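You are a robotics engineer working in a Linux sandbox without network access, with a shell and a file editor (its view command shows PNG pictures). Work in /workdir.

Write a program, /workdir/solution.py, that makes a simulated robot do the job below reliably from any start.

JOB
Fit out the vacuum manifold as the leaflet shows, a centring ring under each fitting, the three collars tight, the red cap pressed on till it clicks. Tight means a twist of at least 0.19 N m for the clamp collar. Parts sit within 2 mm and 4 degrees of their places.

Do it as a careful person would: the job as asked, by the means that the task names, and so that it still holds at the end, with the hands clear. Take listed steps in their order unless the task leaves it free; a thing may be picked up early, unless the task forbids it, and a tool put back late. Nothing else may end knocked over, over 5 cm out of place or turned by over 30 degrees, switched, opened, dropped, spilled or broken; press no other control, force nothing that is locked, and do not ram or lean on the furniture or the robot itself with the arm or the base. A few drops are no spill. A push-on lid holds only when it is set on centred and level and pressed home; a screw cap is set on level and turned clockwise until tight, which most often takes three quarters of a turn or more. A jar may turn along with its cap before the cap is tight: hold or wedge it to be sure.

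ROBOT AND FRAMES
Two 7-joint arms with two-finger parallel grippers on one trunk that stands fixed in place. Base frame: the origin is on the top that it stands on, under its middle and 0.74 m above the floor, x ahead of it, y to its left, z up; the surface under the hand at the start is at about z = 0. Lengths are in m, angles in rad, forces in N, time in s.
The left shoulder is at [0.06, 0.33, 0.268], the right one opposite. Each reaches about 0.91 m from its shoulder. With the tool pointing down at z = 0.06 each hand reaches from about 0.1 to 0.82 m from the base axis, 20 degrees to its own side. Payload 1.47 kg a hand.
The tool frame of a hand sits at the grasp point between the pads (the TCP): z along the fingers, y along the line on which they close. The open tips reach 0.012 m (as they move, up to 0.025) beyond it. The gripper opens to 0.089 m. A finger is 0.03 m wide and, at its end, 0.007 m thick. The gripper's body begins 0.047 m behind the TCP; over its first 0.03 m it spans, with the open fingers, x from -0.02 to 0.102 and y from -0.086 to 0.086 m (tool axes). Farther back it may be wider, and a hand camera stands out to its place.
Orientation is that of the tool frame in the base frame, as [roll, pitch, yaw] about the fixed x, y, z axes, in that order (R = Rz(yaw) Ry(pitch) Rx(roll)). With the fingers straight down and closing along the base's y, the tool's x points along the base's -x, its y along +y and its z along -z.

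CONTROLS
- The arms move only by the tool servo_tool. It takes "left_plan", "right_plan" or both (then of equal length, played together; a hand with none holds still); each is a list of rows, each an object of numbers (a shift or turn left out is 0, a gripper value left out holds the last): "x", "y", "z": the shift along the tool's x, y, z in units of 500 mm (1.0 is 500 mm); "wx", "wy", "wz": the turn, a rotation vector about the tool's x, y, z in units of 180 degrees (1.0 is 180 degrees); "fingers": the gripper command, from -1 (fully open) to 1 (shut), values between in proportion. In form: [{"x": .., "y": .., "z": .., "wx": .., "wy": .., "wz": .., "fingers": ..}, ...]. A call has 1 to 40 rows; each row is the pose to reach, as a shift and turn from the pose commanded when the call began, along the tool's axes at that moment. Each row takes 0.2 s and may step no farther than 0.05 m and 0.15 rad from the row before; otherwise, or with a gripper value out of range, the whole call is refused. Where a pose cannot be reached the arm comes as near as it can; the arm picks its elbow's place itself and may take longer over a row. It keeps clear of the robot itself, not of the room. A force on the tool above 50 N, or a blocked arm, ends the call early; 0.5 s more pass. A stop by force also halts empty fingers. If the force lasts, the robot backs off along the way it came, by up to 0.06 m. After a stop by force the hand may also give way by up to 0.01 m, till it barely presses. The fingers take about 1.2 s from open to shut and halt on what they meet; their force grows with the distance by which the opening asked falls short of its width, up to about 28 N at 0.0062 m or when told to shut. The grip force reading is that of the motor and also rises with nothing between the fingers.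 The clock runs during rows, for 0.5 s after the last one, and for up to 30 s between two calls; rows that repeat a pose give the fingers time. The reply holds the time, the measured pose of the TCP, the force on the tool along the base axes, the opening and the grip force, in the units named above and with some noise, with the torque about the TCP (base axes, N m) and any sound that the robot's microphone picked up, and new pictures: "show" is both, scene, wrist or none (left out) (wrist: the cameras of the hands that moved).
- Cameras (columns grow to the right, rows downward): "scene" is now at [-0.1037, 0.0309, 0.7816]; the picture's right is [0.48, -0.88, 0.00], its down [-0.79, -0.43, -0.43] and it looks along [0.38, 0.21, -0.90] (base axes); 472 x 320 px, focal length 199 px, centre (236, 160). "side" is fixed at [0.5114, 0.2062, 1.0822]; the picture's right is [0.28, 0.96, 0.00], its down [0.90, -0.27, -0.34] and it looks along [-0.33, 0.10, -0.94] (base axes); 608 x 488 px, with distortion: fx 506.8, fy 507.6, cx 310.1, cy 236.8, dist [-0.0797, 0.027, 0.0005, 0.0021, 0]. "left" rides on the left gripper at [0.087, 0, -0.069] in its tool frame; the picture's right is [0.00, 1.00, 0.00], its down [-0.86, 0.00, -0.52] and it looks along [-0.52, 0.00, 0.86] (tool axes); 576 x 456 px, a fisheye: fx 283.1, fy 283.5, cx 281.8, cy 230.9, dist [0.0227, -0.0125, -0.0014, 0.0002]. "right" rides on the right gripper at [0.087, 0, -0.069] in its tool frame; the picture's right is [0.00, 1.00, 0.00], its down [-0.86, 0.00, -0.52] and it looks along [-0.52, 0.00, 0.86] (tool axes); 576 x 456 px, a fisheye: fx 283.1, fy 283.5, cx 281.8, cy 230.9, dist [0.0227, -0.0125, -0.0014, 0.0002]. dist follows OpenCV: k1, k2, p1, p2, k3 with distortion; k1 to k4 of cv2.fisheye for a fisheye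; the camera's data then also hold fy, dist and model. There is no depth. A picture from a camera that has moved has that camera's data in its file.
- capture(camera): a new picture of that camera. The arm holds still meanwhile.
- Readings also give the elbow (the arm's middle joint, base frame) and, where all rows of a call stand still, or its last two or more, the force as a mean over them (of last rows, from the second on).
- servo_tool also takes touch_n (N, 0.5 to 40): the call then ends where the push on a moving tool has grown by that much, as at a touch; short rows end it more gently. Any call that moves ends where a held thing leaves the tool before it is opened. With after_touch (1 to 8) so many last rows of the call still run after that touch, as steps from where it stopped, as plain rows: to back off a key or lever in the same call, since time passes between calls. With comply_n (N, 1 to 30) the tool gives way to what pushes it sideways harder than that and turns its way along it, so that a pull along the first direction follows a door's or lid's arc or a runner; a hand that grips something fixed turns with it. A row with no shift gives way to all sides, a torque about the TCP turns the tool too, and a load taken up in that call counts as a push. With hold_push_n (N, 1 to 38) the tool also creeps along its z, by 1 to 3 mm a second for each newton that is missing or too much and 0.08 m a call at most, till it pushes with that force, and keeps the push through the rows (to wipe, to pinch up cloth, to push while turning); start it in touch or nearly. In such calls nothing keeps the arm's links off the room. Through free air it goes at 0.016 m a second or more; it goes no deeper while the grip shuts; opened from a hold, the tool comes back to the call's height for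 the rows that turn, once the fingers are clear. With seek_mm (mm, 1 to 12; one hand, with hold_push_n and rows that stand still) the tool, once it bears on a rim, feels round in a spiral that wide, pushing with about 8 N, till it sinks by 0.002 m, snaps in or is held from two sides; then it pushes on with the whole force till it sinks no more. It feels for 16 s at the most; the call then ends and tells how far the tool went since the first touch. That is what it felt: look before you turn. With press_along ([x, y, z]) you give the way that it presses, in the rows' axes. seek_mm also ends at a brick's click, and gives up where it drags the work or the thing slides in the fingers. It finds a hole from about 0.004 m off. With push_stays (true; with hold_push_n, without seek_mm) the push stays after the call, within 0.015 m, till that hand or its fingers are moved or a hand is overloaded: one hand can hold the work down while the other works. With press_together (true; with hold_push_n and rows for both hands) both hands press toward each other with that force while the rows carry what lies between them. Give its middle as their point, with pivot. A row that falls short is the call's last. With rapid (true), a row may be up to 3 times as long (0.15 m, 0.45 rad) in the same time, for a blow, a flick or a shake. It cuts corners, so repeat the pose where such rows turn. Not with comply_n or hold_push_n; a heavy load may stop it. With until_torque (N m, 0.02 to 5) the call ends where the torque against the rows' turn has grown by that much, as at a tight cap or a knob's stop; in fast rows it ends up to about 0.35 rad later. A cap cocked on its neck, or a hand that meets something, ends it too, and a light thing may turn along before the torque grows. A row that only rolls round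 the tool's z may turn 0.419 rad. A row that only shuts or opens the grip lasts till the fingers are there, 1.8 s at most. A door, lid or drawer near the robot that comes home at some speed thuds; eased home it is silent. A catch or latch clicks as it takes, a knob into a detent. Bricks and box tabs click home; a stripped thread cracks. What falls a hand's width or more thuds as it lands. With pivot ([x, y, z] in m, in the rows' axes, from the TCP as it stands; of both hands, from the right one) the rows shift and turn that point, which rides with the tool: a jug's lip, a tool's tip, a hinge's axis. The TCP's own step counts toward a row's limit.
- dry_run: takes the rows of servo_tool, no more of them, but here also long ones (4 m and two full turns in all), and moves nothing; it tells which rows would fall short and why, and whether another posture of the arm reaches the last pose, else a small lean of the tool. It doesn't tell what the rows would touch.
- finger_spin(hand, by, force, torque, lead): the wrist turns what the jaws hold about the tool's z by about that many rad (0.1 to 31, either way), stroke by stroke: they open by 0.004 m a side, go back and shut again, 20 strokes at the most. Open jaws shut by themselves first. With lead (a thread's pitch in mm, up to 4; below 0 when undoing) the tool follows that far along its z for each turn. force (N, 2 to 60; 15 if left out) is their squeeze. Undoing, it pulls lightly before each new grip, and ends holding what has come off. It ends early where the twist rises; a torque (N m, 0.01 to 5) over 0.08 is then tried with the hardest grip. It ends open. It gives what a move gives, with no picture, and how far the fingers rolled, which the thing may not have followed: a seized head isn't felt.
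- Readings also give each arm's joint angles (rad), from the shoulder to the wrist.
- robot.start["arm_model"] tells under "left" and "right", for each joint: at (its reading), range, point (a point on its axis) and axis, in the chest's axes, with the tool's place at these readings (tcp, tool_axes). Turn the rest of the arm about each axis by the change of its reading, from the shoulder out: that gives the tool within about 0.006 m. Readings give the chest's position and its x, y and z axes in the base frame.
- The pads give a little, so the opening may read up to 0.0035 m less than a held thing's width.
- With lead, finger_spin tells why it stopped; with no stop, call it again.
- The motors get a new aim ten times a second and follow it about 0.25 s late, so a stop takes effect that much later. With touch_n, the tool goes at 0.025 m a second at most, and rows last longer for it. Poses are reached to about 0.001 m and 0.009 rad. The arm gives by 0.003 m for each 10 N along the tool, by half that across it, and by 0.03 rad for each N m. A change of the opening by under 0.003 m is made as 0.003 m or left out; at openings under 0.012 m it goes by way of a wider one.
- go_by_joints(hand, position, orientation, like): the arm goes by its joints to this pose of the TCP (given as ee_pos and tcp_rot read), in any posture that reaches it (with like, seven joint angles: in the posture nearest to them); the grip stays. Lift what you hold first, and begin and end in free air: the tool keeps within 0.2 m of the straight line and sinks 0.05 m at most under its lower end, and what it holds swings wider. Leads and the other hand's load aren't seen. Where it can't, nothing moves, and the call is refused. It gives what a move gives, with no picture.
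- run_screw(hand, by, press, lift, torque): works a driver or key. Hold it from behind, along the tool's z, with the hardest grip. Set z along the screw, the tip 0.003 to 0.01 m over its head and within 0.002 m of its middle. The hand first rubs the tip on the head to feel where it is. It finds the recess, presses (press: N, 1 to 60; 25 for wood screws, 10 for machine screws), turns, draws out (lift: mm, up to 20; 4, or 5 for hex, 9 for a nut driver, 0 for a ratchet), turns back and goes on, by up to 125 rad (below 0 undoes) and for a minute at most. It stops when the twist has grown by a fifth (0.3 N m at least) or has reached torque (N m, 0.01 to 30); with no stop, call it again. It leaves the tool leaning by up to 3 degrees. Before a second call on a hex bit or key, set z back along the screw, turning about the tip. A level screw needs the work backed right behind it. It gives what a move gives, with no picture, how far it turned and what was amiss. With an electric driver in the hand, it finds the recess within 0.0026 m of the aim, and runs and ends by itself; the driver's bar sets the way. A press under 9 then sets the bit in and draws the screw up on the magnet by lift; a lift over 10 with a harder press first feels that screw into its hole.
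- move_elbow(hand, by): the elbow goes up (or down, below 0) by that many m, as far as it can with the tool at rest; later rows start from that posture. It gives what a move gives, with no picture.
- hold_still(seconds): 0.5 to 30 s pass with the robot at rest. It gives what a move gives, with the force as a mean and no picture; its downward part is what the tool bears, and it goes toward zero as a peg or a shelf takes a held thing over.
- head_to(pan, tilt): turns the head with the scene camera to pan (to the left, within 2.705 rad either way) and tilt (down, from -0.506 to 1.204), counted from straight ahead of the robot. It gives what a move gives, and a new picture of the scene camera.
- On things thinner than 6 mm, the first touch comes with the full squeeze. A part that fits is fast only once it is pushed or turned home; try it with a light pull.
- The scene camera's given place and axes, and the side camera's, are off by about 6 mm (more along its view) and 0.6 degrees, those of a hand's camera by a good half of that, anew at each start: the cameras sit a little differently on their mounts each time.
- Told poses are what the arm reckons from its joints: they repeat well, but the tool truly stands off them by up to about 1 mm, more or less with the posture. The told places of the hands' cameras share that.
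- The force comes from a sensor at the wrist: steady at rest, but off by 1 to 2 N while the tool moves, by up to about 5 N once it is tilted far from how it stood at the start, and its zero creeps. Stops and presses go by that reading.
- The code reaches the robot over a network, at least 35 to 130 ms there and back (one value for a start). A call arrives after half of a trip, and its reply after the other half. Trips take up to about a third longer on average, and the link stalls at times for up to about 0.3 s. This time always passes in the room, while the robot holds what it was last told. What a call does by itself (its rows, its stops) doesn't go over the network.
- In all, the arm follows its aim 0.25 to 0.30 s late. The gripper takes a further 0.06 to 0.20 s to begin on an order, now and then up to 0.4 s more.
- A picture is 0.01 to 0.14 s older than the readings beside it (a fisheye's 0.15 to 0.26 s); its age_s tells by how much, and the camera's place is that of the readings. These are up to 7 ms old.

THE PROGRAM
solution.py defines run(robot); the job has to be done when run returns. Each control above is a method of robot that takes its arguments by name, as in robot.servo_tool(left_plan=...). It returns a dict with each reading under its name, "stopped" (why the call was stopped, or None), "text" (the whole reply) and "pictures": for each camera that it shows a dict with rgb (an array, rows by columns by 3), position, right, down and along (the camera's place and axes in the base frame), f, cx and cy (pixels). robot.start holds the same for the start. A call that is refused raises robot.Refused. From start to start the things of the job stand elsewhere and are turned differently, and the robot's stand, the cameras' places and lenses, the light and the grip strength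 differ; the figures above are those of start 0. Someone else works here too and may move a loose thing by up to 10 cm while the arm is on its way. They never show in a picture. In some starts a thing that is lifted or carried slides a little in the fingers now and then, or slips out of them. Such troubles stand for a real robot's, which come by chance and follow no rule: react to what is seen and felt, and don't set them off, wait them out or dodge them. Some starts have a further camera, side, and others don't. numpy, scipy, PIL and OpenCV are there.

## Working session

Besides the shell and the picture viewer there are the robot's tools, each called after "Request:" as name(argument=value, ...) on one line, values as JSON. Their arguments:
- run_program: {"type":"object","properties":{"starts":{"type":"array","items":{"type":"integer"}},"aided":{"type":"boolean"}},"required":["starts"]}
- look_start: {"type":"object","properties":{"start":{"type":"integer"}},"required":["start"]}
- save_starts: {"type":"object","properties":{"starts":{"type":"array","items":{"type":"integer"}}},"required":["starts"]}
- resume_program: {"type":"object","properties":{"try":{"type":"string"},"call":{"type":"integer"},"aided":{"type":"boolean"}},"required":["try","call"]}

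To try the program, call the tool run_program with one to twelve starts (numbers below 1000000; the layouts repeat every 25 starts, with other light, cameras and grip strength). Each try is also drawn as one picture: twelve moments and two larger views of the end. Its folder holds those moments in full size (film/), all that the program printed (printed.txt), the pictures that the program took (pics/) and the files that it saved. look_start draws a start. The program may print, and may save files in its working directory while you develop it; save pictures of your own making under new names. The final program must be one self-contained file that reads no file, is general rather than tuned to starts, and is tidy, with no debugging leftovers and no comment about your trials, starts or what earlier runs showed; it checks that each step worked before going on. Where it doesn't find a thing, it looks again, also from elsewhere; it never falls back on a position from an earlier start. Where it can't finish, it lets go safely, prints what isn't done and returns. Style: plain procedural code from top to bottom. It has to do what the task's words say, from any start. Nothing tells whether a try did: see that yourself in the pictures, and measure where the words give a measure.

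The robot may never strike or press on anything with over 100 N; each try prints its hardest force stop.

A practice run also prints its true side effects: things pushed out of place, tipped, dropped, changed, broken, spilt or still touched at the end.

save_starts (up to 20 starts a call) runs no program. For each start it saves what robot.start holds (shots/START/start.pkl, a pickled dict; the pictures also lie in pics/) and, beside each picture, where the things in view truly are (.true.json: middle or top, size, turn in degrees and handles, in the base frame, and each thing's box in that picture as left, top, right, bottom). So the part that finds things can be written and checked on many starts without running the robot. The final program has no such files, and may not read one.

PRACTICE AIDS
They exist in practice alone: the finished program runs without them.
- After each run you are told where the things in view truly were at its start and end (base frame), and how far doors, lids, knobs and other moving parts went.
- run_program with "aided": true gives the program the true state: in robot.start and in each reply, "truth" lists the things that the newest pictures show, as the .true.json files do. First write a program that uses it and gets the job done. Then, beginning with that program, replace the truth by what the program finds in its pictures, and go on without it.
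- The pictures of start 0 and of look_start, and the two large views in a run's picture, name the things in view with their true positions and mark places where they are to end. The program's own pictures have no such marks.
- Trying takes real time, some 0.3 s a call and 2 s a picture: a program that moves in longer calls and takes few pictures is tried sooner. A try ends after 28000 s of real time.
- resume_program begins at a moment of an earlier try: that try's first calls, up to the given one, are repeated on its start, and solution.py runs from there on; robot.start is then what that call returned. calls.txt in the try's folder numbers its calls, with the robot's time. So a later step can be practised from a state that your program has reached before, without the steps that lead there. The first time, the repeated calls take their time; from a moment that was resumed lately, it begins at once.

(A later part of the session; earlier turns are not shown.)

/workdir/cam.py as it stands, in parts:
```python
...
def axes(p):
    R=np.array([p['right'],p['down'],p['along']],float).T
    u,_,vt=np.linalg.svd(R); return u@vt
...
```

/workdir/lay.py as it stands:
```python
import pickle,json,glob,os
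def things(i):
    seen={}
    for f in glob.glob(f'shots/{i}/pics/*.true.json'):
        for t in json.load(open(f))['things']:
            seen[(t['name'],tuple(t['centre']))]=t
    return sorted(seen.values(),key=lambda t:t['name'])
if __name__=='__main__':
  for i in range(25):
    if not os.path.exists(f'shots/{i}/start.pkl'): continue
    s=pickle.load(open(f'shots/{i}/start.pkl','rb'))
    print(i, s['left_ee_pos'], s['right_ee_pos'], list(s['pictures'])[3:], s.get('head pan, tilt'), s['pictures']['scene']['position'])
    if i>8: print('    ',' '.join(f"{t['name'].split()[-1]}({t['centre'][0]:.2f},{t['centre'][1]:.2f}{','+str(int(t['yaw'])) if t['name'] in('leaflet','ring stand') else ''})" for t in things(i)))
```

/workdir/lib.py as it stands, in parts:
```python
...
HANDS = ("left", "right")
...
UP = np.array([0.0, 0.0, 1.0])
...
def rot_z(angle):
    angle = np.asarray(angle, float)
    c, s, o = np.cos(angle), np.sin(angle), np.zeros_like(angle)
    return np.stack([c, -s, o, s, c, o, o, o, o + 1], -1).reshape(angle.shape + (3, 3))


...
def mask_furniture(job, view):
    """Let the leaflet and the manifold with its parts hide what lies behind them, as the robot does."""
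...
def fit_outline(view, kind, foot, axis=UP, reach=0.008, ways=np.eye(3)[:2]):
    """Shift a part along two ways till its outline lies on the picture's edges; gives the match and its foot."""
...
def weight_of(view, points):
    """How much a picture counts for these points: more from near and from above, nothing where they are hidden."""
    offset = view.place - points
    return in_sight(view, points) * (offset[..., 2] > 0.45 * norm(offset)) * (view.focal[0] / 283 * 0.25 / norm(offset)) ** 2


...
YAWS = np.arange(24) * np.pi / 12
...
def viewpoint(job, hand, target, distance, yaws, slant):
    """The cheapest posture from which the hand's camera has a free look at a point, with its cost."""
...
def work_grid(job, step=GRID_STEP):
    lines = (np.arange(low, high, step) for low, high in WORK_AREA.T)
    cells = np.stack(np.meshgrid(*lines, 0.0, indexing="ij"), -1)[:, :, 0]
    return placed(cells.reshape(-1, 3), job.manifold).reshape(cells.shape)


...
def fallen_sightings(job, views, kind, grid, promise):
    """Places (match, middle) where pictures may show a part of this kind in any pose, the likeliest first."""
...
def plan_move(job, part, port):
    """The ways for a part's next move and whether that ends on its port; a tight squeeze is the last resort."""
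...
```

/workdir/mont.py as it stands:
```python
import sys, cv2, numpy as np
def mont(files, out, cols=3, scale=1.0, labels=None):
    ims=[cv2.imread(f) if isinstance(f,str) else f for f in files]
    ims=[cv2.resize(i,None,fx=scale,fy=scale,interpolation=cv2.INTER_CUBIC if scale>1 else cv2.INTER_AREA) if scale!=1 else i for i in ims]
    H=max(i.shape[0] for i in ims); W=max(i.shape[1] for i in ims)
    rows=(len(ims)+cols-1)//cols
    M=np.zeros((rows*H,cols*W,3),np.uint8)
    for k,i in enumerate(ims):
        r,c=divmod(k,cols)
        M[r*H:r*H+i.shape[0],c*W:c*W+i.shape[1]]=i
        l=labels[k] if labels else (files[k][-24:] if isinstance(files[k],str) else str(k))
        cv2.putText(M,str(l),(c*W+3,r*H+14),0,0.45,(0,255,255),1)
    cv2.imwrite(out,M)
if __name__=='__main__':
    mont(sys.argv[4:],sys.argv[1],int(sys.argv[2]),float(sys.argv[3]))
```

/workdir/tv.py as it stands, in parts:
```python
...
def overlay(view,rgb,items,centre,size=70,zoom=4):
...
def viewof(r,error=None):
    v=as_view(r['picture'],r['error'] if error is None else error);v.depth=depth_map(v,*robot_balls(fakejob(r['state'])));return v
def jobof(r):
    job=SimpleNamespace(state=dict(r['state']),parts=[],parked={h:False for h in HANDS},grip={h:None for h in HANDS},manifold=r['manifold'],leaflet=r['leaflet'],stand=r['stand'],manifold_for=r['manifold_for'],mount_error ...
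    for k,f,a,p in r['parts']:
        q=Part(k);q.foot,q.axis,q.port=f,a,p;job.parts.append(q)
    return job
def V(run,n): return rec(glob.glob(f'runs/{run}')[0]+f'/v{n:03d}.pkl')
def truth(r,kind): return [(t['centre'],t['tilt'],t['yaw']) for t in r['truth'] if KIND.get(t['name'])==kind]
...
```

Request:
run_program(starts=[96,97,76,79,85,91], aided=true)

```text
start 96: the program ran to its end; ended at 2797 s after 1515 calls; force stops 0; side effects: none; picture: runs/024_start96/film.png
truly, at the start (base frame, m): centring ring middle [0.256, 0.554, 0.021], turned -93.0 degrees; gauge head middle [0.118, 0.441, 0.035], turned -29.0 degrees; centring ring middle [0.252, 0.484, 0.021], turned -93.0 degrees; vent valve middle [0.011, 0.442, 0.028], turned -5.0 degrees; centring ring middle [0.248, 0.414, 0.021], turned -93.0 degrees; hose nozzle middle [0.455, 0.486, 0.027], turned -138.0 degrees; clamp collar middle [0.364, 0.062, 0.011], turned -35.0 degrees; clamp collar middle [0.417, -0.126, 0.011], turned -13.0 degrees; clamp collar middle [0.14, -0.092, 0.011], turned -133.0 degrees; dust cap middle [0.301, 0.136, 0.012], turned -112.0 degrees; leaflet middle [0.614, 0.197, 0.133], turned -104.0 degrees; ring stand middle [0.252, 0.484, 0.011], turned -93.0 degrees
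truly, at the end (base frame, m): centring ring middle [0.253, 0.2, 0.076], turned -161.0 degrees; gauge head middle [0.254, 0.29, 0.113], turned 6.0 degrees; centring ring middle [0.253, 0.11, 0.076], turned 171.0 degrees; vent valve middle [0.253, 0.2, 0.106], turned 99.0 degrees; centring ring middle [0.254, 0.29, 0.076], turned -39.0 degrees; hose nozzle middle [0.254, 0.11, 0.105], turned -37.0 degrees; clamp collar middle [0.253, 0.29, 0.078], turned -55.0 degrees; clamp collar middle [0.253, 0.11, 0.078], turned 38.0 degrees; clamp collar middle [0.253, 0.2, 0.078], turned -124.0 degrees; dust cap middle [0.393, 0.181, 0.012], turned 170.0 degrees
Setback: dropped on purpose.
Setback: the ring slipped out of the fingers.
Setback: the ring slipped out of the fingers.
Setback: dropped on purpose.
Setback: the left arm stopped (left hand): the held thing left the tool; the commanded pose is now the measured one.
Setback: dropped on purpose.
Setback: dropped on purpose.
Setback: dropped on purpose.
Setback: not found: collar.
Setback: dropped on purpose.
Giving up: too many tries with the cap.
Not done: cap on PUMP.

start 97: the program ran to its end; ended at 4179 s after 1903 calls; force stops 0; side effects: gm ring2 on the floor; picture: runs/024_start97/film.png
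truly, at the start (base frame, m): centring ring middle [0.42, 0.548, 0.021], turned -101.0 degrees; gauge head middle [0.465, 0.278, 0.035], turned 119.0 degrees; centring ring middle [0.406, 0.479, 0.021], turned -101.0 degrees; vent valve middle [0.445, 0.181, 0.028], turned 138.0 degrees; centring ring middle [0.392, 0.41, 0.021], turned -101.0 degrees; hose nozzle middle [0.536, 0.363, 0.027], turned -110.0 degrees; clamp collar middle [0.093, -0.069, 0.011], turned 148.0 degrees; clamp collar middle [-0.086, 0.089, 0.011], turned 104.0 degrees; clamp collar middle [0.287, 0.123, 0.011], turned -165.0 degrees; dust cap middle [0.164, -0.108, 0.012], turned 11.0 degrees; ring stand middle [0.406, 0.479, 0.011], turned -101.0 degrees; leaflet middle [0.513, -0.038, 0.133], turned -119.0 degrees
truly, at the end (base frame, m): 
Setback: dropped on purpose.
Setback: not found: ring.
Setback: not found: ring.
Setback: not found: ring.
Setback: not found: ring.
Setback: not found: ring.
Setback: not found: ring.
Setback: not found: ring.
Setback: not found: ring.
Setback: not found: ring.
Setback: not found: ring.
Setback: not found: ring.
Setback: not found: ring.
Setback: not found: ring.
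Giving up: too many tries with the ring.
Not done: ring on GAUGE, ring on VENT, ring on PUMP, gauge on GAUGE, valve on VENT, nozzle on PUMP, collar on GAUGE, collar on VENT, collar on PUMP, cap on PUMP.

start 76: the program ran to its end; ended at 4137 s after 1897 calls; force stops 0; side effects: none; picture: runs/024_start76/film.png
truly, at the start (base frame, m): centring ring middle [0.105, -0.06, 0.021], turned -11.0 degrees; gauge head middle [0.038, -0.112, 0.035], turned 68.0 degrees; centring ring middle [0.174, -0.073, 0.021], turned -11.0 degrees; vent valve middle [0.38, -0.178, 0.028], turned -41.0 degrees; centring ring middle [0.243, -0.086, 0.021], turned -11.0 degrees; hose nozzle middle [0.091, 0.072, 0.027], turned 55.0 degrees; clamp collar middle [0.533, -0.366, 0.011], turned -134.0 degrees; clamp collar middle [0.414, -0.319, 0.011], turned 156.0 degrees; clamp collar middle [0.289, -0.428, 0.011], turned -149.0 degrees; dust cap middle [0.456, -0.545, 0.012], turned 48.0 degrees; leaflet middle [0.527, -0.029, 0.133], turned -57.0 degrees; ring stand middle [0.174, -0.073, 0.011], turned -11.0 degrees
truly, at the end (base frame, m): 
Setback: dropped on purpose.
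Setback: the left arm stopped (left hand): the held thing left the tool; the commanded pose is now the measured one.
Setback: not found: ring.
Setback: not found: ring.
Setback: not found: ring.
Setback: not found: ring.
Setback: not found: ring.
Setback: not found: ring.
Setback: not found: ring.
Setback: not found: ring.
Setback: not found: ring.
Setback: not found: ring.
Setback: not found: ring.
Setback: not found: ring.
Setback: not found: ring.
Giving up: too many tries with the ring.
Not done: ring on VENT, ring on PUMP, gauge on GAUGE, valve on VENT, nozzle on PUMP, collar on GAUGE, collar on VENT, collar on PUMP, cap on PUMP.

start 79: the program ran to its end; ended at 2069 s after 1080 calls; force stops 0; side effects: none; picture: runs/024_start79/film.png
truly, at the start (base frame, m): centring ring middle [0.445, 0.507, 0.021], turned -133.0 degrees; gauge head middle [0.401, 0.1, 0.035], turned 36.0 degrees; centring ring middle [0.396, 0.456, 0.021], turned -133.0 degrees; vent valve middle [0.478, 0.423, 0.028], turned -78.0 degrees; centring ring middle [0.348, 0.406, 0.021], turned -133.0 degrees; hose nozzle middle [0.596, 0.341, 0.027], turned 49.0 degrees; clamp collar middle [0.194, 0.272, 0.011], turned 51.0 degrees; clamp collar middle [0.215, 0.034, 0.011], turned 64.0 degrees; clamp collar middle [0.127, 0.184, 0.011], turned 115.0 degrees; dust cap middle [0.099, 0.017, 0.012], turned -133.0 degrees; leaflet middle [0.543, -0.045, 0.133], turned -147.0 degrees; ring stand middle [0.396, 0.456, 0.011], turned -133.0 degrees
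truly, at the end (base frame, m): centring ring middle [0.186, 0.111, 0.076], turned 153.0 degrees; gauge head middle [0.314, 0.238, 0.113], turned 134.0 degrees; centring ring middle [0.25, 0.175, 0.076], turned 153.0 degrees; vent valve middle [0.25, 0.175, 0.106], turned 143.0 degrees; centring ring middle [0.314, 0.238, 0.076], turned -123.0 degrees; hose nozzle middle [0.185, 0.11, 0.105], turned -75.0 degrees; clamp collar middle [0.25, 0.175, 0.078], turned 63.0 degrees; clamp collar middle [0.186, 0.111, 0.078], turned 91.0 degrees; clamp collar middle [0.313, 0.238, 0.078], turned -9.0 degrees; dust cap middle [0.185, 0.11, 0.126], turned 142.0 degrees
Setback: dropped on purpose.
Setback: dropped on purpose.
Setback: dropped on purpose.
Setback: not found: valve.
Setback: dropped on purpose.
Setback: dropped on purpose.
Setback: the collar is not between the fingers.
Setback: dropped on purpose.
The manifold is fitted out.

start 85: the program ran to its end; ended at 5522 s after 2526 calls; force stops 0; side effects: none; picture: runs/024_start85/film.png
truly, at the start (base frame, m): centring ring middle [0.096, 0.131, 0.021], turned -85.0 degrees; gauge head middle [0.333, 0.257, 0.035], turned -15.0 degrees; centring ring middle [0.102, 0.061, 0.021], turned -85.0 degrees; vent valve middle [0.23, 0.108, 0.028], turned 156.0 degrees; centring ring middle [0.108, -0.008, 0.021], turned -85.0 degrees; hose nozzle middle [-0.018, 0.119, 0.027], turned -96.0 degrees; clamp collar middle [0.351, -0.259, 0.011], turned 84.0 degrees; clamp collar middle [0.223, -0.41, 0.011], turned -175.0 degrees; clamp collar middle [0.045, -0.469, 0.011], turned -85.0 degrees; dust cap middle [0.357, -0.189, 0.012], turned 174.0 degrees; leaflet middle [0.55, -0.116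, 0.133], turned -107.0 degrees
truly, at the end (base frame, m): centring ring middle [0.203, -0.15, 0.076], turned -139.0 degrees; gauge head middle [0.204, -0.06, 0.113], turned 58.0 degrees; centring ring middle [0.204, -0.06, 0.076], turned -40.0 degrees; vent valve middle [0.203, -0.15, 0.106], turned -67.0 degrees; centring ring middle [0.203, -0.24, 0.076], turned -110.0 degrees; hose nozzle middle [0.202, -0.24, 0.105], turned 33.0 degrees; clamp collar middle [0.718, -0.472, 0.027], turned 177.0 degrees; clamp collar middle [0.223, -0.41, 0.011], turned -175.0 degrees; clamp collar middle [0.045, -0.469, 0.011], turned -85.0 degrees; dust cap middle [0.357, -0.189, 0.012], turned 174.0 degrees
Setback: dropped on purpose.
Setback: dropped on purpose.
Setback: dropped on purpose.
Setback: the fingers met something on their way to the valve.
Setback: the fingers met something on their way to the valve.
Setback: the fingers met something on their way to the valve.
Setback: the fingers met something on their way to the valve.
Setback: the fingers met something on their way to the valve.
Setback: the fingers met something on their way to the valve.
Setback: the right arm stopped (right hand): the held thing left the tool; the commanded pose is now the measured one.
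Setback: dropped on purpose.
Setback: dropped on purpose.
Setback: not found: collar.
Setback: not found: collar.
Setback: not found: collar.
Setback: not found: collar.
Setback: not found: collar.
Setback: not found: collar.
Setback: not found: collar.
Setback: not found: collar.
Setback: not found: collar.
Setback: not found: collar.
Setback: not found: collar.
Setback: not found: collar.
Setback: not found: collar.
Giving up: too many tries with the collar.
Not done: collar on GAUGE, collar on VENT, collar on PUMP, cap on PUMP.

start 91: the program ran to its end; ended at 1647 s after 909 calls; force stops 0; side effects: none; picture: runs/024_start91/film.png
truly, at the start (base frame, m): centring ring middle [0.158, 0.58, 0.021], turned -69.0 degrees; gauge head middle [0.138, 0.218, 0.035], turned -63.0 degrees; centring ring middle [0.183, 0.515, 0.021], turned -69.0 degrees; vent valve middle [0.412, 0.393, 0.028], turned 173.0 degrees; centring ring middle [0.208, 0.45, 0.021], turned -69.0 degrees; hose nozzle middle [0.311, 0.261, 0.027], turned 166.0 degrees; clamp collar middle [0.259, -0.196, 0.011], turned -162.0 degrees; clamp collar middle [0.336, 0.149, 0.011], turned 93.0 degrees; clamp collar middle [0.19, -0.032, 0.011], turned 36.0 degrees; dust cap middle [0.144, 0.101, 0.012], turned 139.0 degrees; leaflet middle [0.552, 0.076, 0.133], turned -89.0 degrees; ring stand middle [0.183, 0.515, 0.011], turned -69.0 degrees
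truly, at the end (base frame, m): centring ring middle [0.253, 0.11, 0.076], turned 171.0 degrees; gauge head middle [0.253, 0.29, 0.113], turned -151.0 degrees; centring ring middle [0.253, 0.29, 0.076], turned -84.0 degrees; vent valve middle [0.253, 0.2, 0.106], turned -50.0 degrees; centring ring middle [0.253, 0.2, 0.076], turned 64.0 degrees; hose nozzle middle [0.253, 0.11, 0.105], turned -8.0 degrees; clamp collar middle [0.253, 0.11, 0.078], turned -95.0 degrees; clamp collar middle [0.253, 0.29, 0.078], turned -170.0 degrees; clamp collar middle [0.253, 0.2, 0.078], turned 90.0 degrees; dust cap middle [0.253, 0.11, 0.126], turned -120.0 degrees
Setback: dropped on purpose.
Setback: dropped on purpose.
Setback: the valve is not between the fingers.
Setback: dropped on purpose.
Setback: dropped on purpose.
Setback: dropped on purpose.
Setback: dropped on purpose.
The manifold is fitted out.
```

```bash
cd /workdir; grep -A4 "^cap2" runs/024_start96/log.txt | head -7 | cut -c1-330 | sed 's/  */ /g'; echo; grep -m1 -B1 -A1 "held thing" runs/024_start76/log.txt | cut -c1-700| sed 's/  */ /g'; cat > tr.py <<'E'
# usage: tr.py run kind from to : true places of loose parts of a kind over the pictures
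from tv import *
import sys
run,kind,a,b=sys.argv[1:5];last=None
for n in range(int(a),int(b)):
    try: r=V(run,n)
    except FileNotFoundError: break
    t=[x for x in truth(r,kind) if not (abs(x[0][2]-0.077)<0.003 and x[1]<3)]
    new=[x for x in t if last is None or x[:2] not in last]
    last=(last or [])+[x[:2] for x in new]
    if new: print(n,new)
print(r['manifold'],r['leaflet'],r['stand'])
E
python3 tr.py 024_start76 ring 25 330
```

```text
cap2 r c1.1 l0.50>-0.50 ; v175 hover 0.61 [-0.6 -0.5 0. ]; v176 near 0.51/0.51; <<call 1040 servo_tool ['heard: thud']>> 
SET: dropped on purpose; v177 v178 v179 inspect 0.68/2 [408.7 153. 23.5] [ -0. -0. -10.]; v180 witness 0.69; 0.69 -0.0; 
cap2 l c1.6 l0.00>0.00 <<stage>>; v181 hover 0.68 [0.5 0.2 0. ]; v182 near 0.61/0.61; v183 v184 v185 inspect 0.69/2 [393.9 180.9 21.5] [ -0. -0. -10.]; v186 witness 0.70; 0.69 -1.0; 
cap2 l c1.4 l0.00>0.00 <<stage>>; v187 hover 0.68 [0.5 0.4 0. ]; v188 near 0.58/0.58; v189 v190 v191 inspect 0.69/2 [393.3 181.5 21.9] [ -0. -0. -10.]; v192 witness 0.70; 0.69 -0.6; 
cap2 l c1.4 l0.00>0.00 <<stage>>; v193 hover 0.69 [0.8 0. 0. ]; v194 near 0.62/0.62; v195 v196 v197 inspect 0.69/2 [393.7 181.7 21.7] [ -0. -0. -10.]; v198 witness 0.71; 0.69 -0.8; 
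cap2 l c1.4 l0.00>0.00 <<stage>>; v199 hover 0.68 [0.3 0.5 0. ]; v200 near 0.61/0.61; v201 v202 v203 inspect 0.69/2 [393.1 181.7 21.7] [ -0. -0. -10.]; v204 witness 0.71; 0.70 -0.8; 
cap2 l c1.4 l0.00>0.00 <<stage>>; v205 hover 0.68 [ 0.4 -0. 0. ]; v206 near 0.58/0.58; v207 v208 v209 inspect 0.69/2 [394.5 181.2 21.6] [ -0. -0. -10.]; v210 witness 0.71; 0.70 -0.9; 

ring0 l c1.1 l0.00>0.00 ; v33 hover 0.71 [-0.9 0.1 0. ]; v34 near 0.65/0.65; v35 grip 0.60 [-0.3]; seat 0.74/1.0 [-0.4 -0.6]; touch [ 0. -0.2 0.5]; v36 set 0.76 [-0.3 -1. ]; 
ring1 l c1.1 l0.00>0.00 ; v37 hover 0.70 [-1.6 0.1 0. ]; v38 near 0.57/0.57; <<call 182 go_by_joints ['heard: thud', 'stopped (left hand): the held thing left the tool; the commanded pose is now the measured ', 'stopped (left hand): the held thing left the tool; the commanded pose is now the measured ']>> 
SET: the left arm stopped (left hand): the held thing left the tool; the commanded pose is now the measured one; v39 v40 v41 v42 inspect 0.40/2 [275.1 -78.1 -27.7] [-9.3 1.3 3.4]; v43 v44 v45 v46 v47 inspect 0.45/2 [ 275.2 -102.1 -8.2] [-9.7 1.9 1.1]; v48 v49 v50 v51 v52 v53 v54 v55 <<refused right [-0.9, -1.5, -0.0, 2.9, -0.0, 1.7, 0.1] [0.13, -0.43, 0.22] it found no way there; nothing moved >>; <<refused right [-0.9, -1.5, -0.0, 2.9, -0.0, 1.7, 0.1] [0.13, -0.43, 0.22] it found no way there; nothing moved >>; <<refused right [-0.9, -1.5, -0.0, 2.9, -0.0, 1.7, 0.1] [0.13, -0.43, 0.22] it found no way there; nothing moved >>; <<refused right [-0.9, -1.5, -0.0, 2.9, -0.0, 1.7, 0.1] [0.
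25 [([0.105, -0.06, 0.021], 0, -11.0), ([0.174, -0.073, 0.021], 0, -11.0), ([0.243, -0.086, 0.021], 0, -11.0)]
29 [([0.174, 0.011, 0.005], 0, -172.0)]
35 [([0.187, -0.181, 0.169], 0, 4.0)]
[ 0.2498 -0.2457 -0.7896] [ 0.4634 -0.0799 -1.0165] [ 0.1747 -0.0736  2.9467]
```

```bash
cd /workdir && sed -n 178,186p runs/024_start76/calls.txt | cut -c1-250; python3 - <<'E'
from tv import *
for n in (37,38,39,40,60,100):
    r=V('024_start76',n);print(n,r['camera'],r['call'],np.round(r['state']['left_ee_pos'],3),truth(r,'ring'))
E
```

```text
178 281.3 s capture
179 282.9 s servo_tool
180 283.9 s servo_tool
181 286.0 s servo_tool
182 287.9 s go_by_joints
183 290.7 s go_by_joints
184 292.0 s go_by_joints
185 294.8 s go_by_joints
186 295.9 s hold_still
37 left 173 [ 0.106 -0.06   0.126] [([0.105, -0.06, 0.021], 0, -11.0), ([0.174, 0.011, 0.005], 0, -172.0), ([0.186, -0.182, 0.076], 0, 2.0)]
38 left 178 [ 0.104 -0.06   0.043] [([0.105, -0.06, 0.021], 0, -11.0), ([0.174, 0.011, 0.005], 0, -172.0), ([0.186, -0.182, 0.076], 0, 2.0)]
39 right 187 [0.125 0.157 0.689] []
40 left 193 [ 0.279 -0.313  0.16 ] []
60 right 302 [0.131 0.159 0.689] []
100 right 509 [0.111 0.153 0.689] []
```

View /workdir/runs/024_start76/film.png

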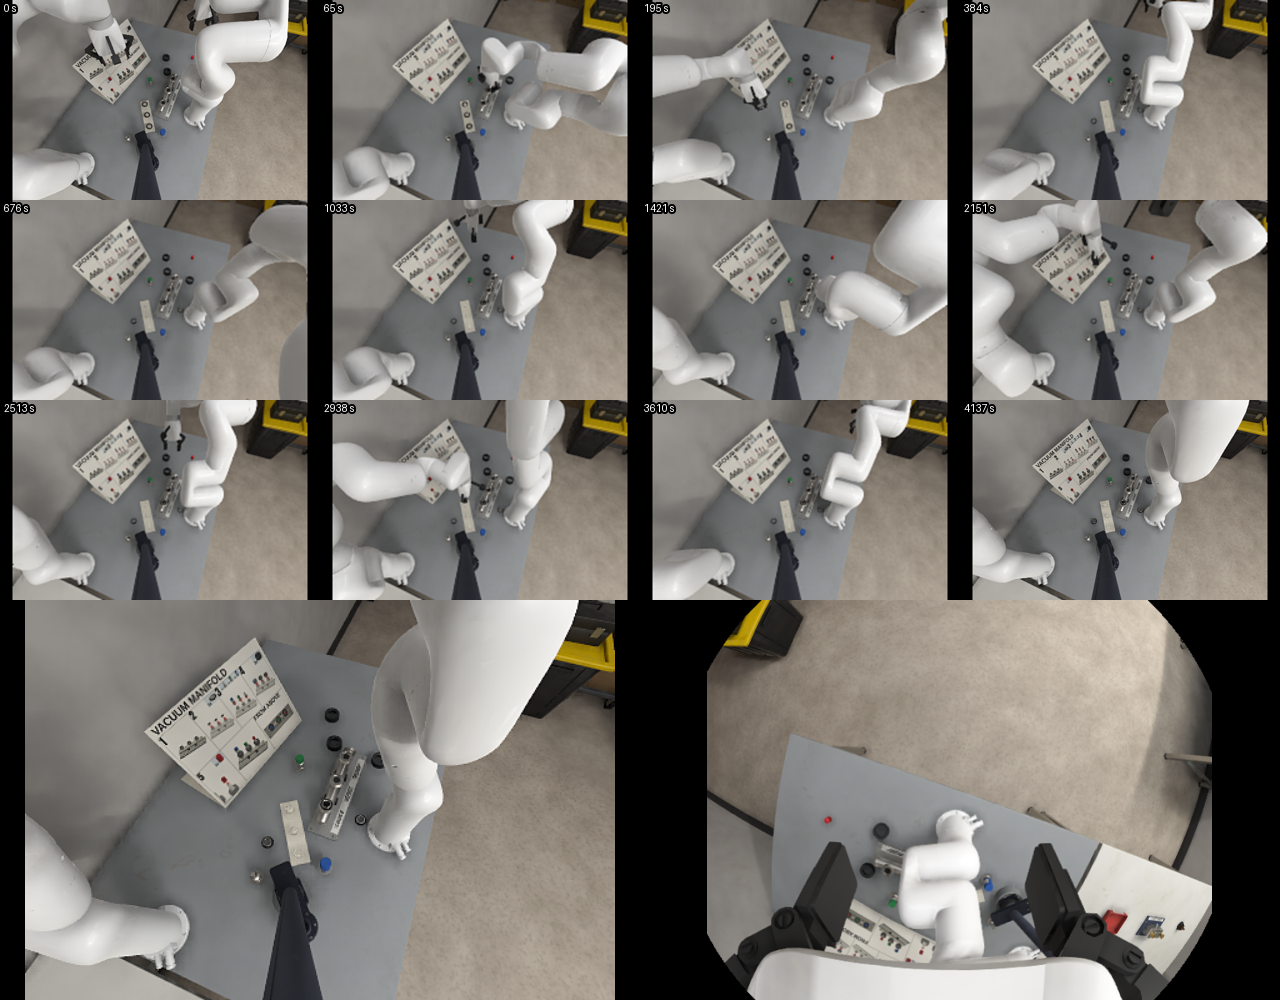

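```bash
cd /workdir && cat > t33.py <<'E'
from tv import *
run='024_start76'
r=V(run,66);job=jobof(r)
print([(k,f) for k,f,a,p in r['parts'] if k=='ring'])
ims=[];vs=[]
guess=np.array([0.13,-0.25,0.005])
for n in range(39,75):
    r=V(run,n);v=mask_furniture(job,viewof(r));vs.append(v)
    w=weight_of(v,guess)
    if w>0.2:
        m,f=fit_outline(v,'ring',guess*[1,1,0],reach=0.04)
        print(n,r['camera'],r['tag'][:2],round(float(w),2),round(m,2),f)
        if len(ims)<4: ims.append(overlay(v,r['picture']['rgb'],[('ring',f,UP)],guess,size=100,zoom=1))
grid=work_grid(job)
for k in (4,10,20,36):
    print(k,[(round(m,2),s.round(3)) for m,s in fallen_sightings(job,vs[:k],'ring',grid,np.ones(grid.shape[:2]))])
if ims: cv2.imwrite('v/a.png',np.hstack(ims))
E
export OMP_NUM_THREADS=1 OPENBLAS_NUM_THREADS=1; python3 t33.py
```

```text
[('ring', array([ 0.1852, -0.183 ,  0.072 ])), ('ring', array([0.1743, 0.0104, 0.    ])), ('ring', None)]
39 right ['look_from', 'look_at'] 0.42 0.54 [ 0.1248 -0.2704  0.    ]
40 left ['look_from', 'look_at'] 0.55 0.49 [ 0.1283 -0.2695  0.    ]
43 left ['look_from', 'look_at'] 0.55 0.55 [ 0.124  -0.2711  0.    ]
44 left ['look_from', 'look_at'] 0.2 0.47 [ 0.1212 -0.2703  0.    ]
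50 right ['look_from', 'look_at'] 0.38 0.36 [ 0.1263 -0.2714  0.    ]
53 right ['look_from', 'look_at'] 0.25 0.0 [ 0.15   -0.2882  0.    ]
56 right ['look_from', 'look_at'] 0.42 0.52 [ 0.1268 -0.2706  0.    ]
57 left ['look_from', 'look_at'] 1.53 0.69 [ 0.124  -0.2698  0.    ]
58 left ['look_from', 'look_at'] 0.94 0.58 [ 0.1238 -0.2697  0.    ]
59 right ['look_from', 'look_at'] 0.26 0.39 [ 0.1246 -0.2718  0.    ]
65 right ['look_from', 'look_at'] 0.41 0.54 [ 0.1253 -0.2701  0.    ]
66 right ['look_from', 'look_at'] 0.57 0.56 [ 0.1257 -0.2699  0.    ]
67 right ['look_from', 'look_at'] 0.65 0.55 [ 0.125  -0.2705  0.    ]
68 right ['look_from', 'look_at'] 0.77 0.52 [ 0.1252 -0.2702  0.    ]
69 right ['look_from', 'look_at'] 0.48 0.56 [ 0.1257 -0.2715  0.    ]
70 right ['look_from', 'look_at'] 0.23 0.49 [ 0.1275 -0.2698  0.    ]
73 right ['look_from', 'look_at'] 0.24 0.39 [ 0.1246 -0.2715  0.    ]
4 [(np.float64(0.51), array([ 0.122, -0.272,  0.   ])), (np.float64(0.31), array([ 0.029, -0.223,  0.   ]))]
10 [(np.float64(0.76), array([ 0.182, -0.124,  0.   ])), (np.float64(0.68), array([ 0.262, -0.056,  0.   ])), (np.float64(0.43), array([ 0.124, -0.269,  0.   ]))]
20 [(np.float64(0.7), array([ 0.124, -0.266,  0.   ])), (np.float64(0.68), array([ 0.262, -0.056,  0.   ])), (np.float64(0.38), array([0.354, 0.071, 0.   ]))]
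36 [(np.float64(0.76), array([ 0.182, -0.124,  0.   ])), (np.float64(0.7), array([ 0.124, -0.266,  0.   ])), (np.float64(0.67), array([ 0.242, -0.056,  0.   ]))]
```

```bash
cd /workdir && grep -o "v[0-9]* inspect[^;]*;\( v[0-9]* witness[^;]*;\)\?" runs/024_start76/log.txt | sed 's/  */ /g' | head -24; grep -c "no view" runs/024_start76/log.txt; cat > t34.py <<'E'
from tv import *
run='024_start76'
r=V(run,40);job=jobof(r)
spot=np.array([0.124,-0.27,0.01])
for slant in (0.45,0.2,0.7):
  for d in (0.19,0.256,0.33):
    print(slant,d,[(h[0],round(float(np.degrees(y)))) for h in HANDS for y in YAWS[::2] if viewpoint(job,h,spot,d,[y],slant)[1] is not None])
p=[p for p in job.parts if p.foot is None][0];p.foot=spot*[1,1,0]
pl=plan_move(job,p,1);print(pl and (pl[0].hand,pl[0].cost,pl[0].axes[2],pl[2],job.margin))
E
export OMP_NUM_THREADS=1 OPENBLAS_NUM_THREADS=1; python3 t34.py
```

```text
v25 inspect 0.67/2 [ 455.8 -545.4 0. ] [ 0. 0. 10.]; v26 witness 0.69;
v31 inspect 0.76/2 [174.3 10.4 -0.6] [ 0. 0. 10.]; v32 witness 0.78;
v42 inspect 0.40/2 [275.1 -78.1 -27.7] [-9.3 1.3 3.4];
v47 inspect 0.45/2 [ 275.2 -102.1 -8.2] [-9.7 1.9 1.1];
v58 inspect 0.27/2 [ 191.1 -146. -34.3] [-6.7 -6.9 2.7];
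v68 inspect 0.38/2 [ 230.1 -134. 27.3] [-5.7 -7.3 3.9];
v78 inspect 0.58/2 [252.7 -53.8 -8.2] [-1.9 -9.8 0. ];
v92 inspect 0.48/2 [252.7 -62.1 -5.1] [1.9 9.7 1.7];
v95 inspect 0.41/2 [ 179.9 -120.8 -15.3] [6.8 6.6 3.2];
v98 inspect 0.27/2 [-320.6 -115.5 -21.7] [6.8 6.6 3.2];
v101 inspect 0.40/2 [ 615.5 -754.4 12.1] [-6.9 7. 1.7];
v106 inspect 0.53/2 [256.7 -65.1 8.6] [1.7 9.9 0. ];
v121 inspect 0.44/2 [ 207.8 -114.7 10. ] [2.2 9.7 0.6];
v144 inspect 0.49/2 [254.1 -62.6 -3.9] [1.9 9.7 1.7];
v165 inspect 0.58/2 [ 212.7 -143.3 17. ] [-6.3 -6.4 4.4];
v168 inspect 0.27/2 [ 218. -165.5 17.7] [-5.9 -6.9 4.3];
v180 inspect 0.39/2 [257.4 -58.5 -9.9] [-1.7 -9.4 3. ];
v191 inspect 0.57/2 [ 214.2 -143.8 19.4] [-6.1 -6.4 4.7];
v194 inspect 0.18/2 [ 260.6 -429.1 3.4] [9. 1.8 4. ];
v197 inspect 0.39/2 [ 214.3 -111.6 59.7] [-6.2 -6.2 4.8];
v217 inspect 0.52/2 [ 212.3 -153.5 2.6] [-6.1 -6.4 4.7];
v220 inspect 0.09/2 [-175.2 -89.3 1.6] [6.9 7.2 1. ];
v222 inspect 0.52/2 [278.2 -83.6 -7.6] [-9.6 1.8 2. ];
v225 inspect 0.46/2 [255.5 -58.1 -8.4] [-1.6 -9.5 2.7];
0
0.45 0.19 []
0.45 0.256 []
0.45 0.33 [('r', 180), ('r', 210), ('r', 240), ('r', 270)]
0.2 0.19 []
0.2 0.256 []
0.2 0.33 []
0.7 0.19 []
0.7 0.256 [('r', 180), ('r', 210), ('r', 240), ('r', 270)]
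0.7 0.33 [('l', 150), ('l', 180), ('l', 210), ('l', 240), ('l', 270), ('l', 300), ('r', 120), ('r', 150), ('r', 180), ('r', 210), ('r', 240), ('r', 270), ('r', 300), ('r', 330)]
None
```

```bash
cd /workdir && grep -B1 -m2 "met something" runs/024_start85/log.txt | cut -c1-330 | sed 's/  */ /g'; grep -A3 "met something" runs/024_start85/log.txt | tail -4| cut -c1-250 | sed 's/  */ /g'; for s in 79 96; do echo == $s; grep -B1 -m1 "not found" runs/024_start$s/log.txt | sed 's/<<[^>]*>>;//g; s/  */ /g; s/\(v[0-9]* \)\(v[0-9]* \)*\(v[0-9]* \)/\1..\3/g' | cut -c1-520; done
```

```text
valve1 l c7.1 l0.36>1.15 <<stage>>; <<refused left [0.3, -0.4, 0.0, 1.8, -1.3, 0.7, -0.8] [0.59, 0.3, 0.67] it found no way there; nothing moved >>; <<refused left [0.5, -0.4, 0.0, 1.4, -0.7, 1.5, -0.5] [0.45, 0.29, 0.71] it found no way there; nothing moved >>; v65 hover 0.45 [-0.6 0.1 0. ]; 
SET: the fingers met something on their way to the valve; 
valve1 l c7.2 l0.36>1.15 <<stage>>; v66 hover 0.46 [ 0.1 -0.5 0. ]; 
SET: the fingers met something on their way to the valve; 
SET: the fingers met something on their way to the valve; 
valve1 r c0.6 l0.00>0.00 <<stage>>; v71 hover 0.36 [ 0.3 -0.4 0. ]; v72 near 0.40/0.40; <<call 428 go_by_joints ['heard: thud', 'stopped (right hand): the held thing left the tool; the commanded pose is now the measured', 'stopped (right hand): the 
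SET: the right arm stopped (right hand): the held thing left the tool; the commanded pose is now the measured one; v73 v74 v75 inspect 0.47/2 [194.8 159.8 0.9] [ 0. 0. 10.]; v76 witness 0.42; 0.46 0.9; 
valve1 r c0.5 l0.00>0.00 ; v77 hover 0.42 [ 1. -0.6 0. ]; v78 near 0.47/0.47; v79 grip 0.42 [-0.9]; seat 0.74/1.0 [-0.7 0.8]; touch [ 0.1 -0.1 0.5]; v80 set 0.37 [ 0.5 -0.9]; 
== 79
SET: dropped on purpose; v59 ..v78 
SET: not found: valve; v79 ..v81 inspect 0.41/2 [508.8 488.6 19.9] [ 3.6 9.2 -1.5]; v82 witness 0.38; 0.41 -1.7; 
== 96
SET: dropped on purpose; v109 ..v111 inspect 0.29/2 [145.1 -92.2 -22.9] [ 0.5 -1.5 9.9]; v112 ..v113 inspect 0.32/2 [58.4 4.4 14.6] [-9.7 -2.1 1.1]; v114 ..v116 inspect 0.21/2 [444.3 330.8 6.8] [-0.5 -4.8 8.8]; v117 ..v120 inspect 0.02/2 [276.4 744.1 -22.5] [ 5.9 -7.8 1.8]; v121 ..v123 inspect 0.36/2 [285.9 169.4 -8.8] [-9.8 -0.1 1.9]; v124 ..v134 inspect 0.23/2 [265. 122. 15.1] [ 9.5 -0.3 -3. ]; v135 ..v140 
SET: not found: collar; v141 ..v143 inspect 0.04/2 [ 235.8 -331. 27.7] [-9.8 1.5 -1.1]; v144 ..v147 inspect 0.33/2 [289.5 157.4 16.2] [-9.8 0.3 1.9]; v148 ..v150 inspect 0.46/2 [442.2 328.8 27.4] [ 9.3 -3.7 0.2]; v151 witness 0.52; 0.48 0.9; 
```

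```bash
cd /workdir && python3 - <<'E'
from tv import *
r=V('024_start85',65);print(truth(r,'valve'),[(f,a) for k,f,a,p in r['parts'] if k=='valve'],r['state']['left_ee_pos'],r['state']['left_tcp_rot'],r['state']['left_joint angles'],r['state']['left_force'],r['call'])
for run,kind,a,b in (('024_start79','valve',57,82),('024_start96','collar',107,151)):
    rs=[V(run,n) for n in range(a,b)];job=jobof(rs[5])
    true=[t for r in rs[3:] for t in truth(r,kind) if t[1]>10][-1];print(run,true,np.round(rs[0]['state']['left_ee_pos'],2),np.round(rs[0]['state']['right_ee_pos'],2),job.leaflet)
    print([round(float(weight_of(mask_furniture(job,viewof(r)),np.array(true[0]))),1) for r in rs])
    print([tuple(np.round(r['state'][r['camera']+'_ee_pos'][:2],2).tolist()) for r in rs[2:22]])
E
sed -n '/^37[0-9] /p;/^38[0-4] /p' runs/024_start85/calls.txt | tr '\n' ' '
```

```text
[([0.203, 0.202, 0.016], 99, -156.0)] [(array([0.2178, 0.1797, 0.0218]), array([-0.5545,  0.8159, -0.1637]))] [0.2018, 0.261, 0.1349] [-2.875, 0.249, 2.192] [-0.164, -0.332, -0.051, 2.782, -2.733, -0.89, -1.485] [0.4, 0.1, -0.2] 359
024_start79 ([0.518, 0.514, 0.016], 99, -33.0) [0.48 0.42 0.16] [-0.08 -0.45  0.69] [ 0.5035  0.0386 -2.5639]
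[0.9, 1.9, 0.8, 0.7, 0.6, 0.0, 0.0, 0.0, 0.0, 0.0, 0.0, 0.0, 0.0, 0.0, 0.0, 0.0, 0.0, 0.6, 0.0, 0.0, 0.0, 0.5, 0.8, 1.8, 1.8]
[(0.48, 0.43), (0.44, 0.35), (0.57, 0.6), (0.76, 0.44), (0.28, -0.02), (-0.21, 0.14), (0.13, -0.43), (-0.27, -0.11), (0.11, -0.17), (0.15, 0.53), (0.74, 0.2), (0.36, 0.7), (0.5, 0.1), (0.27, -0.27), (-0.07, 0.27), (0.54, 0.62), (-0.16, -0.12), (0.27, 0.33), (0.03, -0.53), (0.47, 0.3)]
024_start96 ([0.452, 0.325, 0.027], 90, -111.0) [0.23 0.26 0.69] [0.36 0.06 0.13] [ 0.5233  0.2178 -1.813 ]
[0.0, 0.0, 0.0, 0.0, 0.0, 0.0, 0.0, 0.0, 2.3, 1.8, 0.0, 0.8, 0.0, 0.0, 0.0, 0.0, 0.0, 0.0, 0.0, 0.0, 0.0, 0.0, 0.0, 0.3, 0.0, 0.0, 0.0, 0.0, 0.0, 0.0, 0.0, 0.0, 0.0, 0.0, 0.0, 0.0, 0.0, 0.0, 0.0, 0.0, 0.0, 0.9, 2.1, 2.1]
[(0.28, -0.06), (0.15, -0.1), (0.15, -0.1), (0.07, -0.03), (0.07, 0.0), (0.2, -0.02), (0.45, 0.3), (0.45, 0.3), (0.43, -0.2), (0.49, 0.35), (0.26, 0.71), (0.26, 0.72), (0.0, 0.46), (0.3, 0.15), (0.26, 0.12), (-0.05, 0.78), (0.43, 0.78), (-0.05, -0.38), (0.44, -0.38), (0.5, -0.07)]
370 626.4 s servo_tool 371 627.2 s servo_tool 372 631.4 s go_by_joints 373 632.8 s go_by_joints 374 633.6 s servo_tool 375 634.7 s hold_still 376 634.9 s capture 377 635.9 s servo_tool 378 640.1 s servo_tool 379 641.0 s servo_tool 380 643.5 s servo_tool 381 644.3 s servo_tool 382 646.1 s go_by_joints 383 647.0 s servo_tool 384 648.1 s hold_still 
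```

```bash
cd /workdir && cat > t35.py <<'E'
from tv import *
run='024_start79';job=jobof(V(run,60))
vs=[mask_furniture(job,viewof(V(run,n))) for n in range(59,64)]
grid=work_grid(job);print(truth(V(run,59),'valve'),truth(V(run,60),'valve'),truth(V(run,61),'valve'),(np.array([0.518,0.514,0])-job.manifold*[1,1,0])@rot_z(job.manifold[2]))
for k in (1,2,5):
    print(k,[(round(m,2),s.round(3)) for m,s in fallen_sightings(job,vs[:k],'valve',grid,np.ones(grid.shape[:2]))])
spot=np.array([0.518,0.514,0.01])
for slant in (0.45,0.2):
    print(slant,[(h[0],round(float(np.degrees(y)))) for h in HANDS for y in YAWS[::2] if viewpoint(job,h,spot,0.19,[y],slant)[1] is not None])
print([ (p.kind,p.fallen,p.foot) for p in job.parts if p.kind=='valve'])
E
python3 t35.py; grep -B1 -m1 "not found" runs/024_start79/log.txt | head -1 | grep -o "<<[a-z ]*" | sort | uniq -c
```

```text
[([0.518, 0.514, 0.016], 99, -33.0)] [([0.518, 0.514, 0.016], 99, -33.0)] [([0.518, 0.514, 0.016], 99, -33.0)] [-0.4293 -0.0524  0.    ]
1 [(np.float64(0.17), array([0.526, 0.533, 0.   ]))]
2 [(np.float64(0.17), array([0.526, 0.533, 0.   ]))]
5 [(np.float64(0.17), array([0.526, 0.533, 0.   ])), (np.float64(0.15), array([0.134, 0.046, 0.   ])), (np.float64(0.11), array([ 0.14 , -0.011,  0.   ]))]
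0.45 [('l', 0), ('l', 30), ('l', 60), ('l', 90), ('l', 120), ('l', 150), ('l', 180), ('l', 210), ('l', 240), ('l', 270), ('l', 300), ('l', 330)]
0.2 [('l', 0), ('l', 30), ('l', 60), ('l', 90), ('l', 120), ('l', 150), ('l', 180), ('l', 210), ('l', 240), ('l', 270), ('l', 300), ('l', 330)]
[('valve', False, None)]
```

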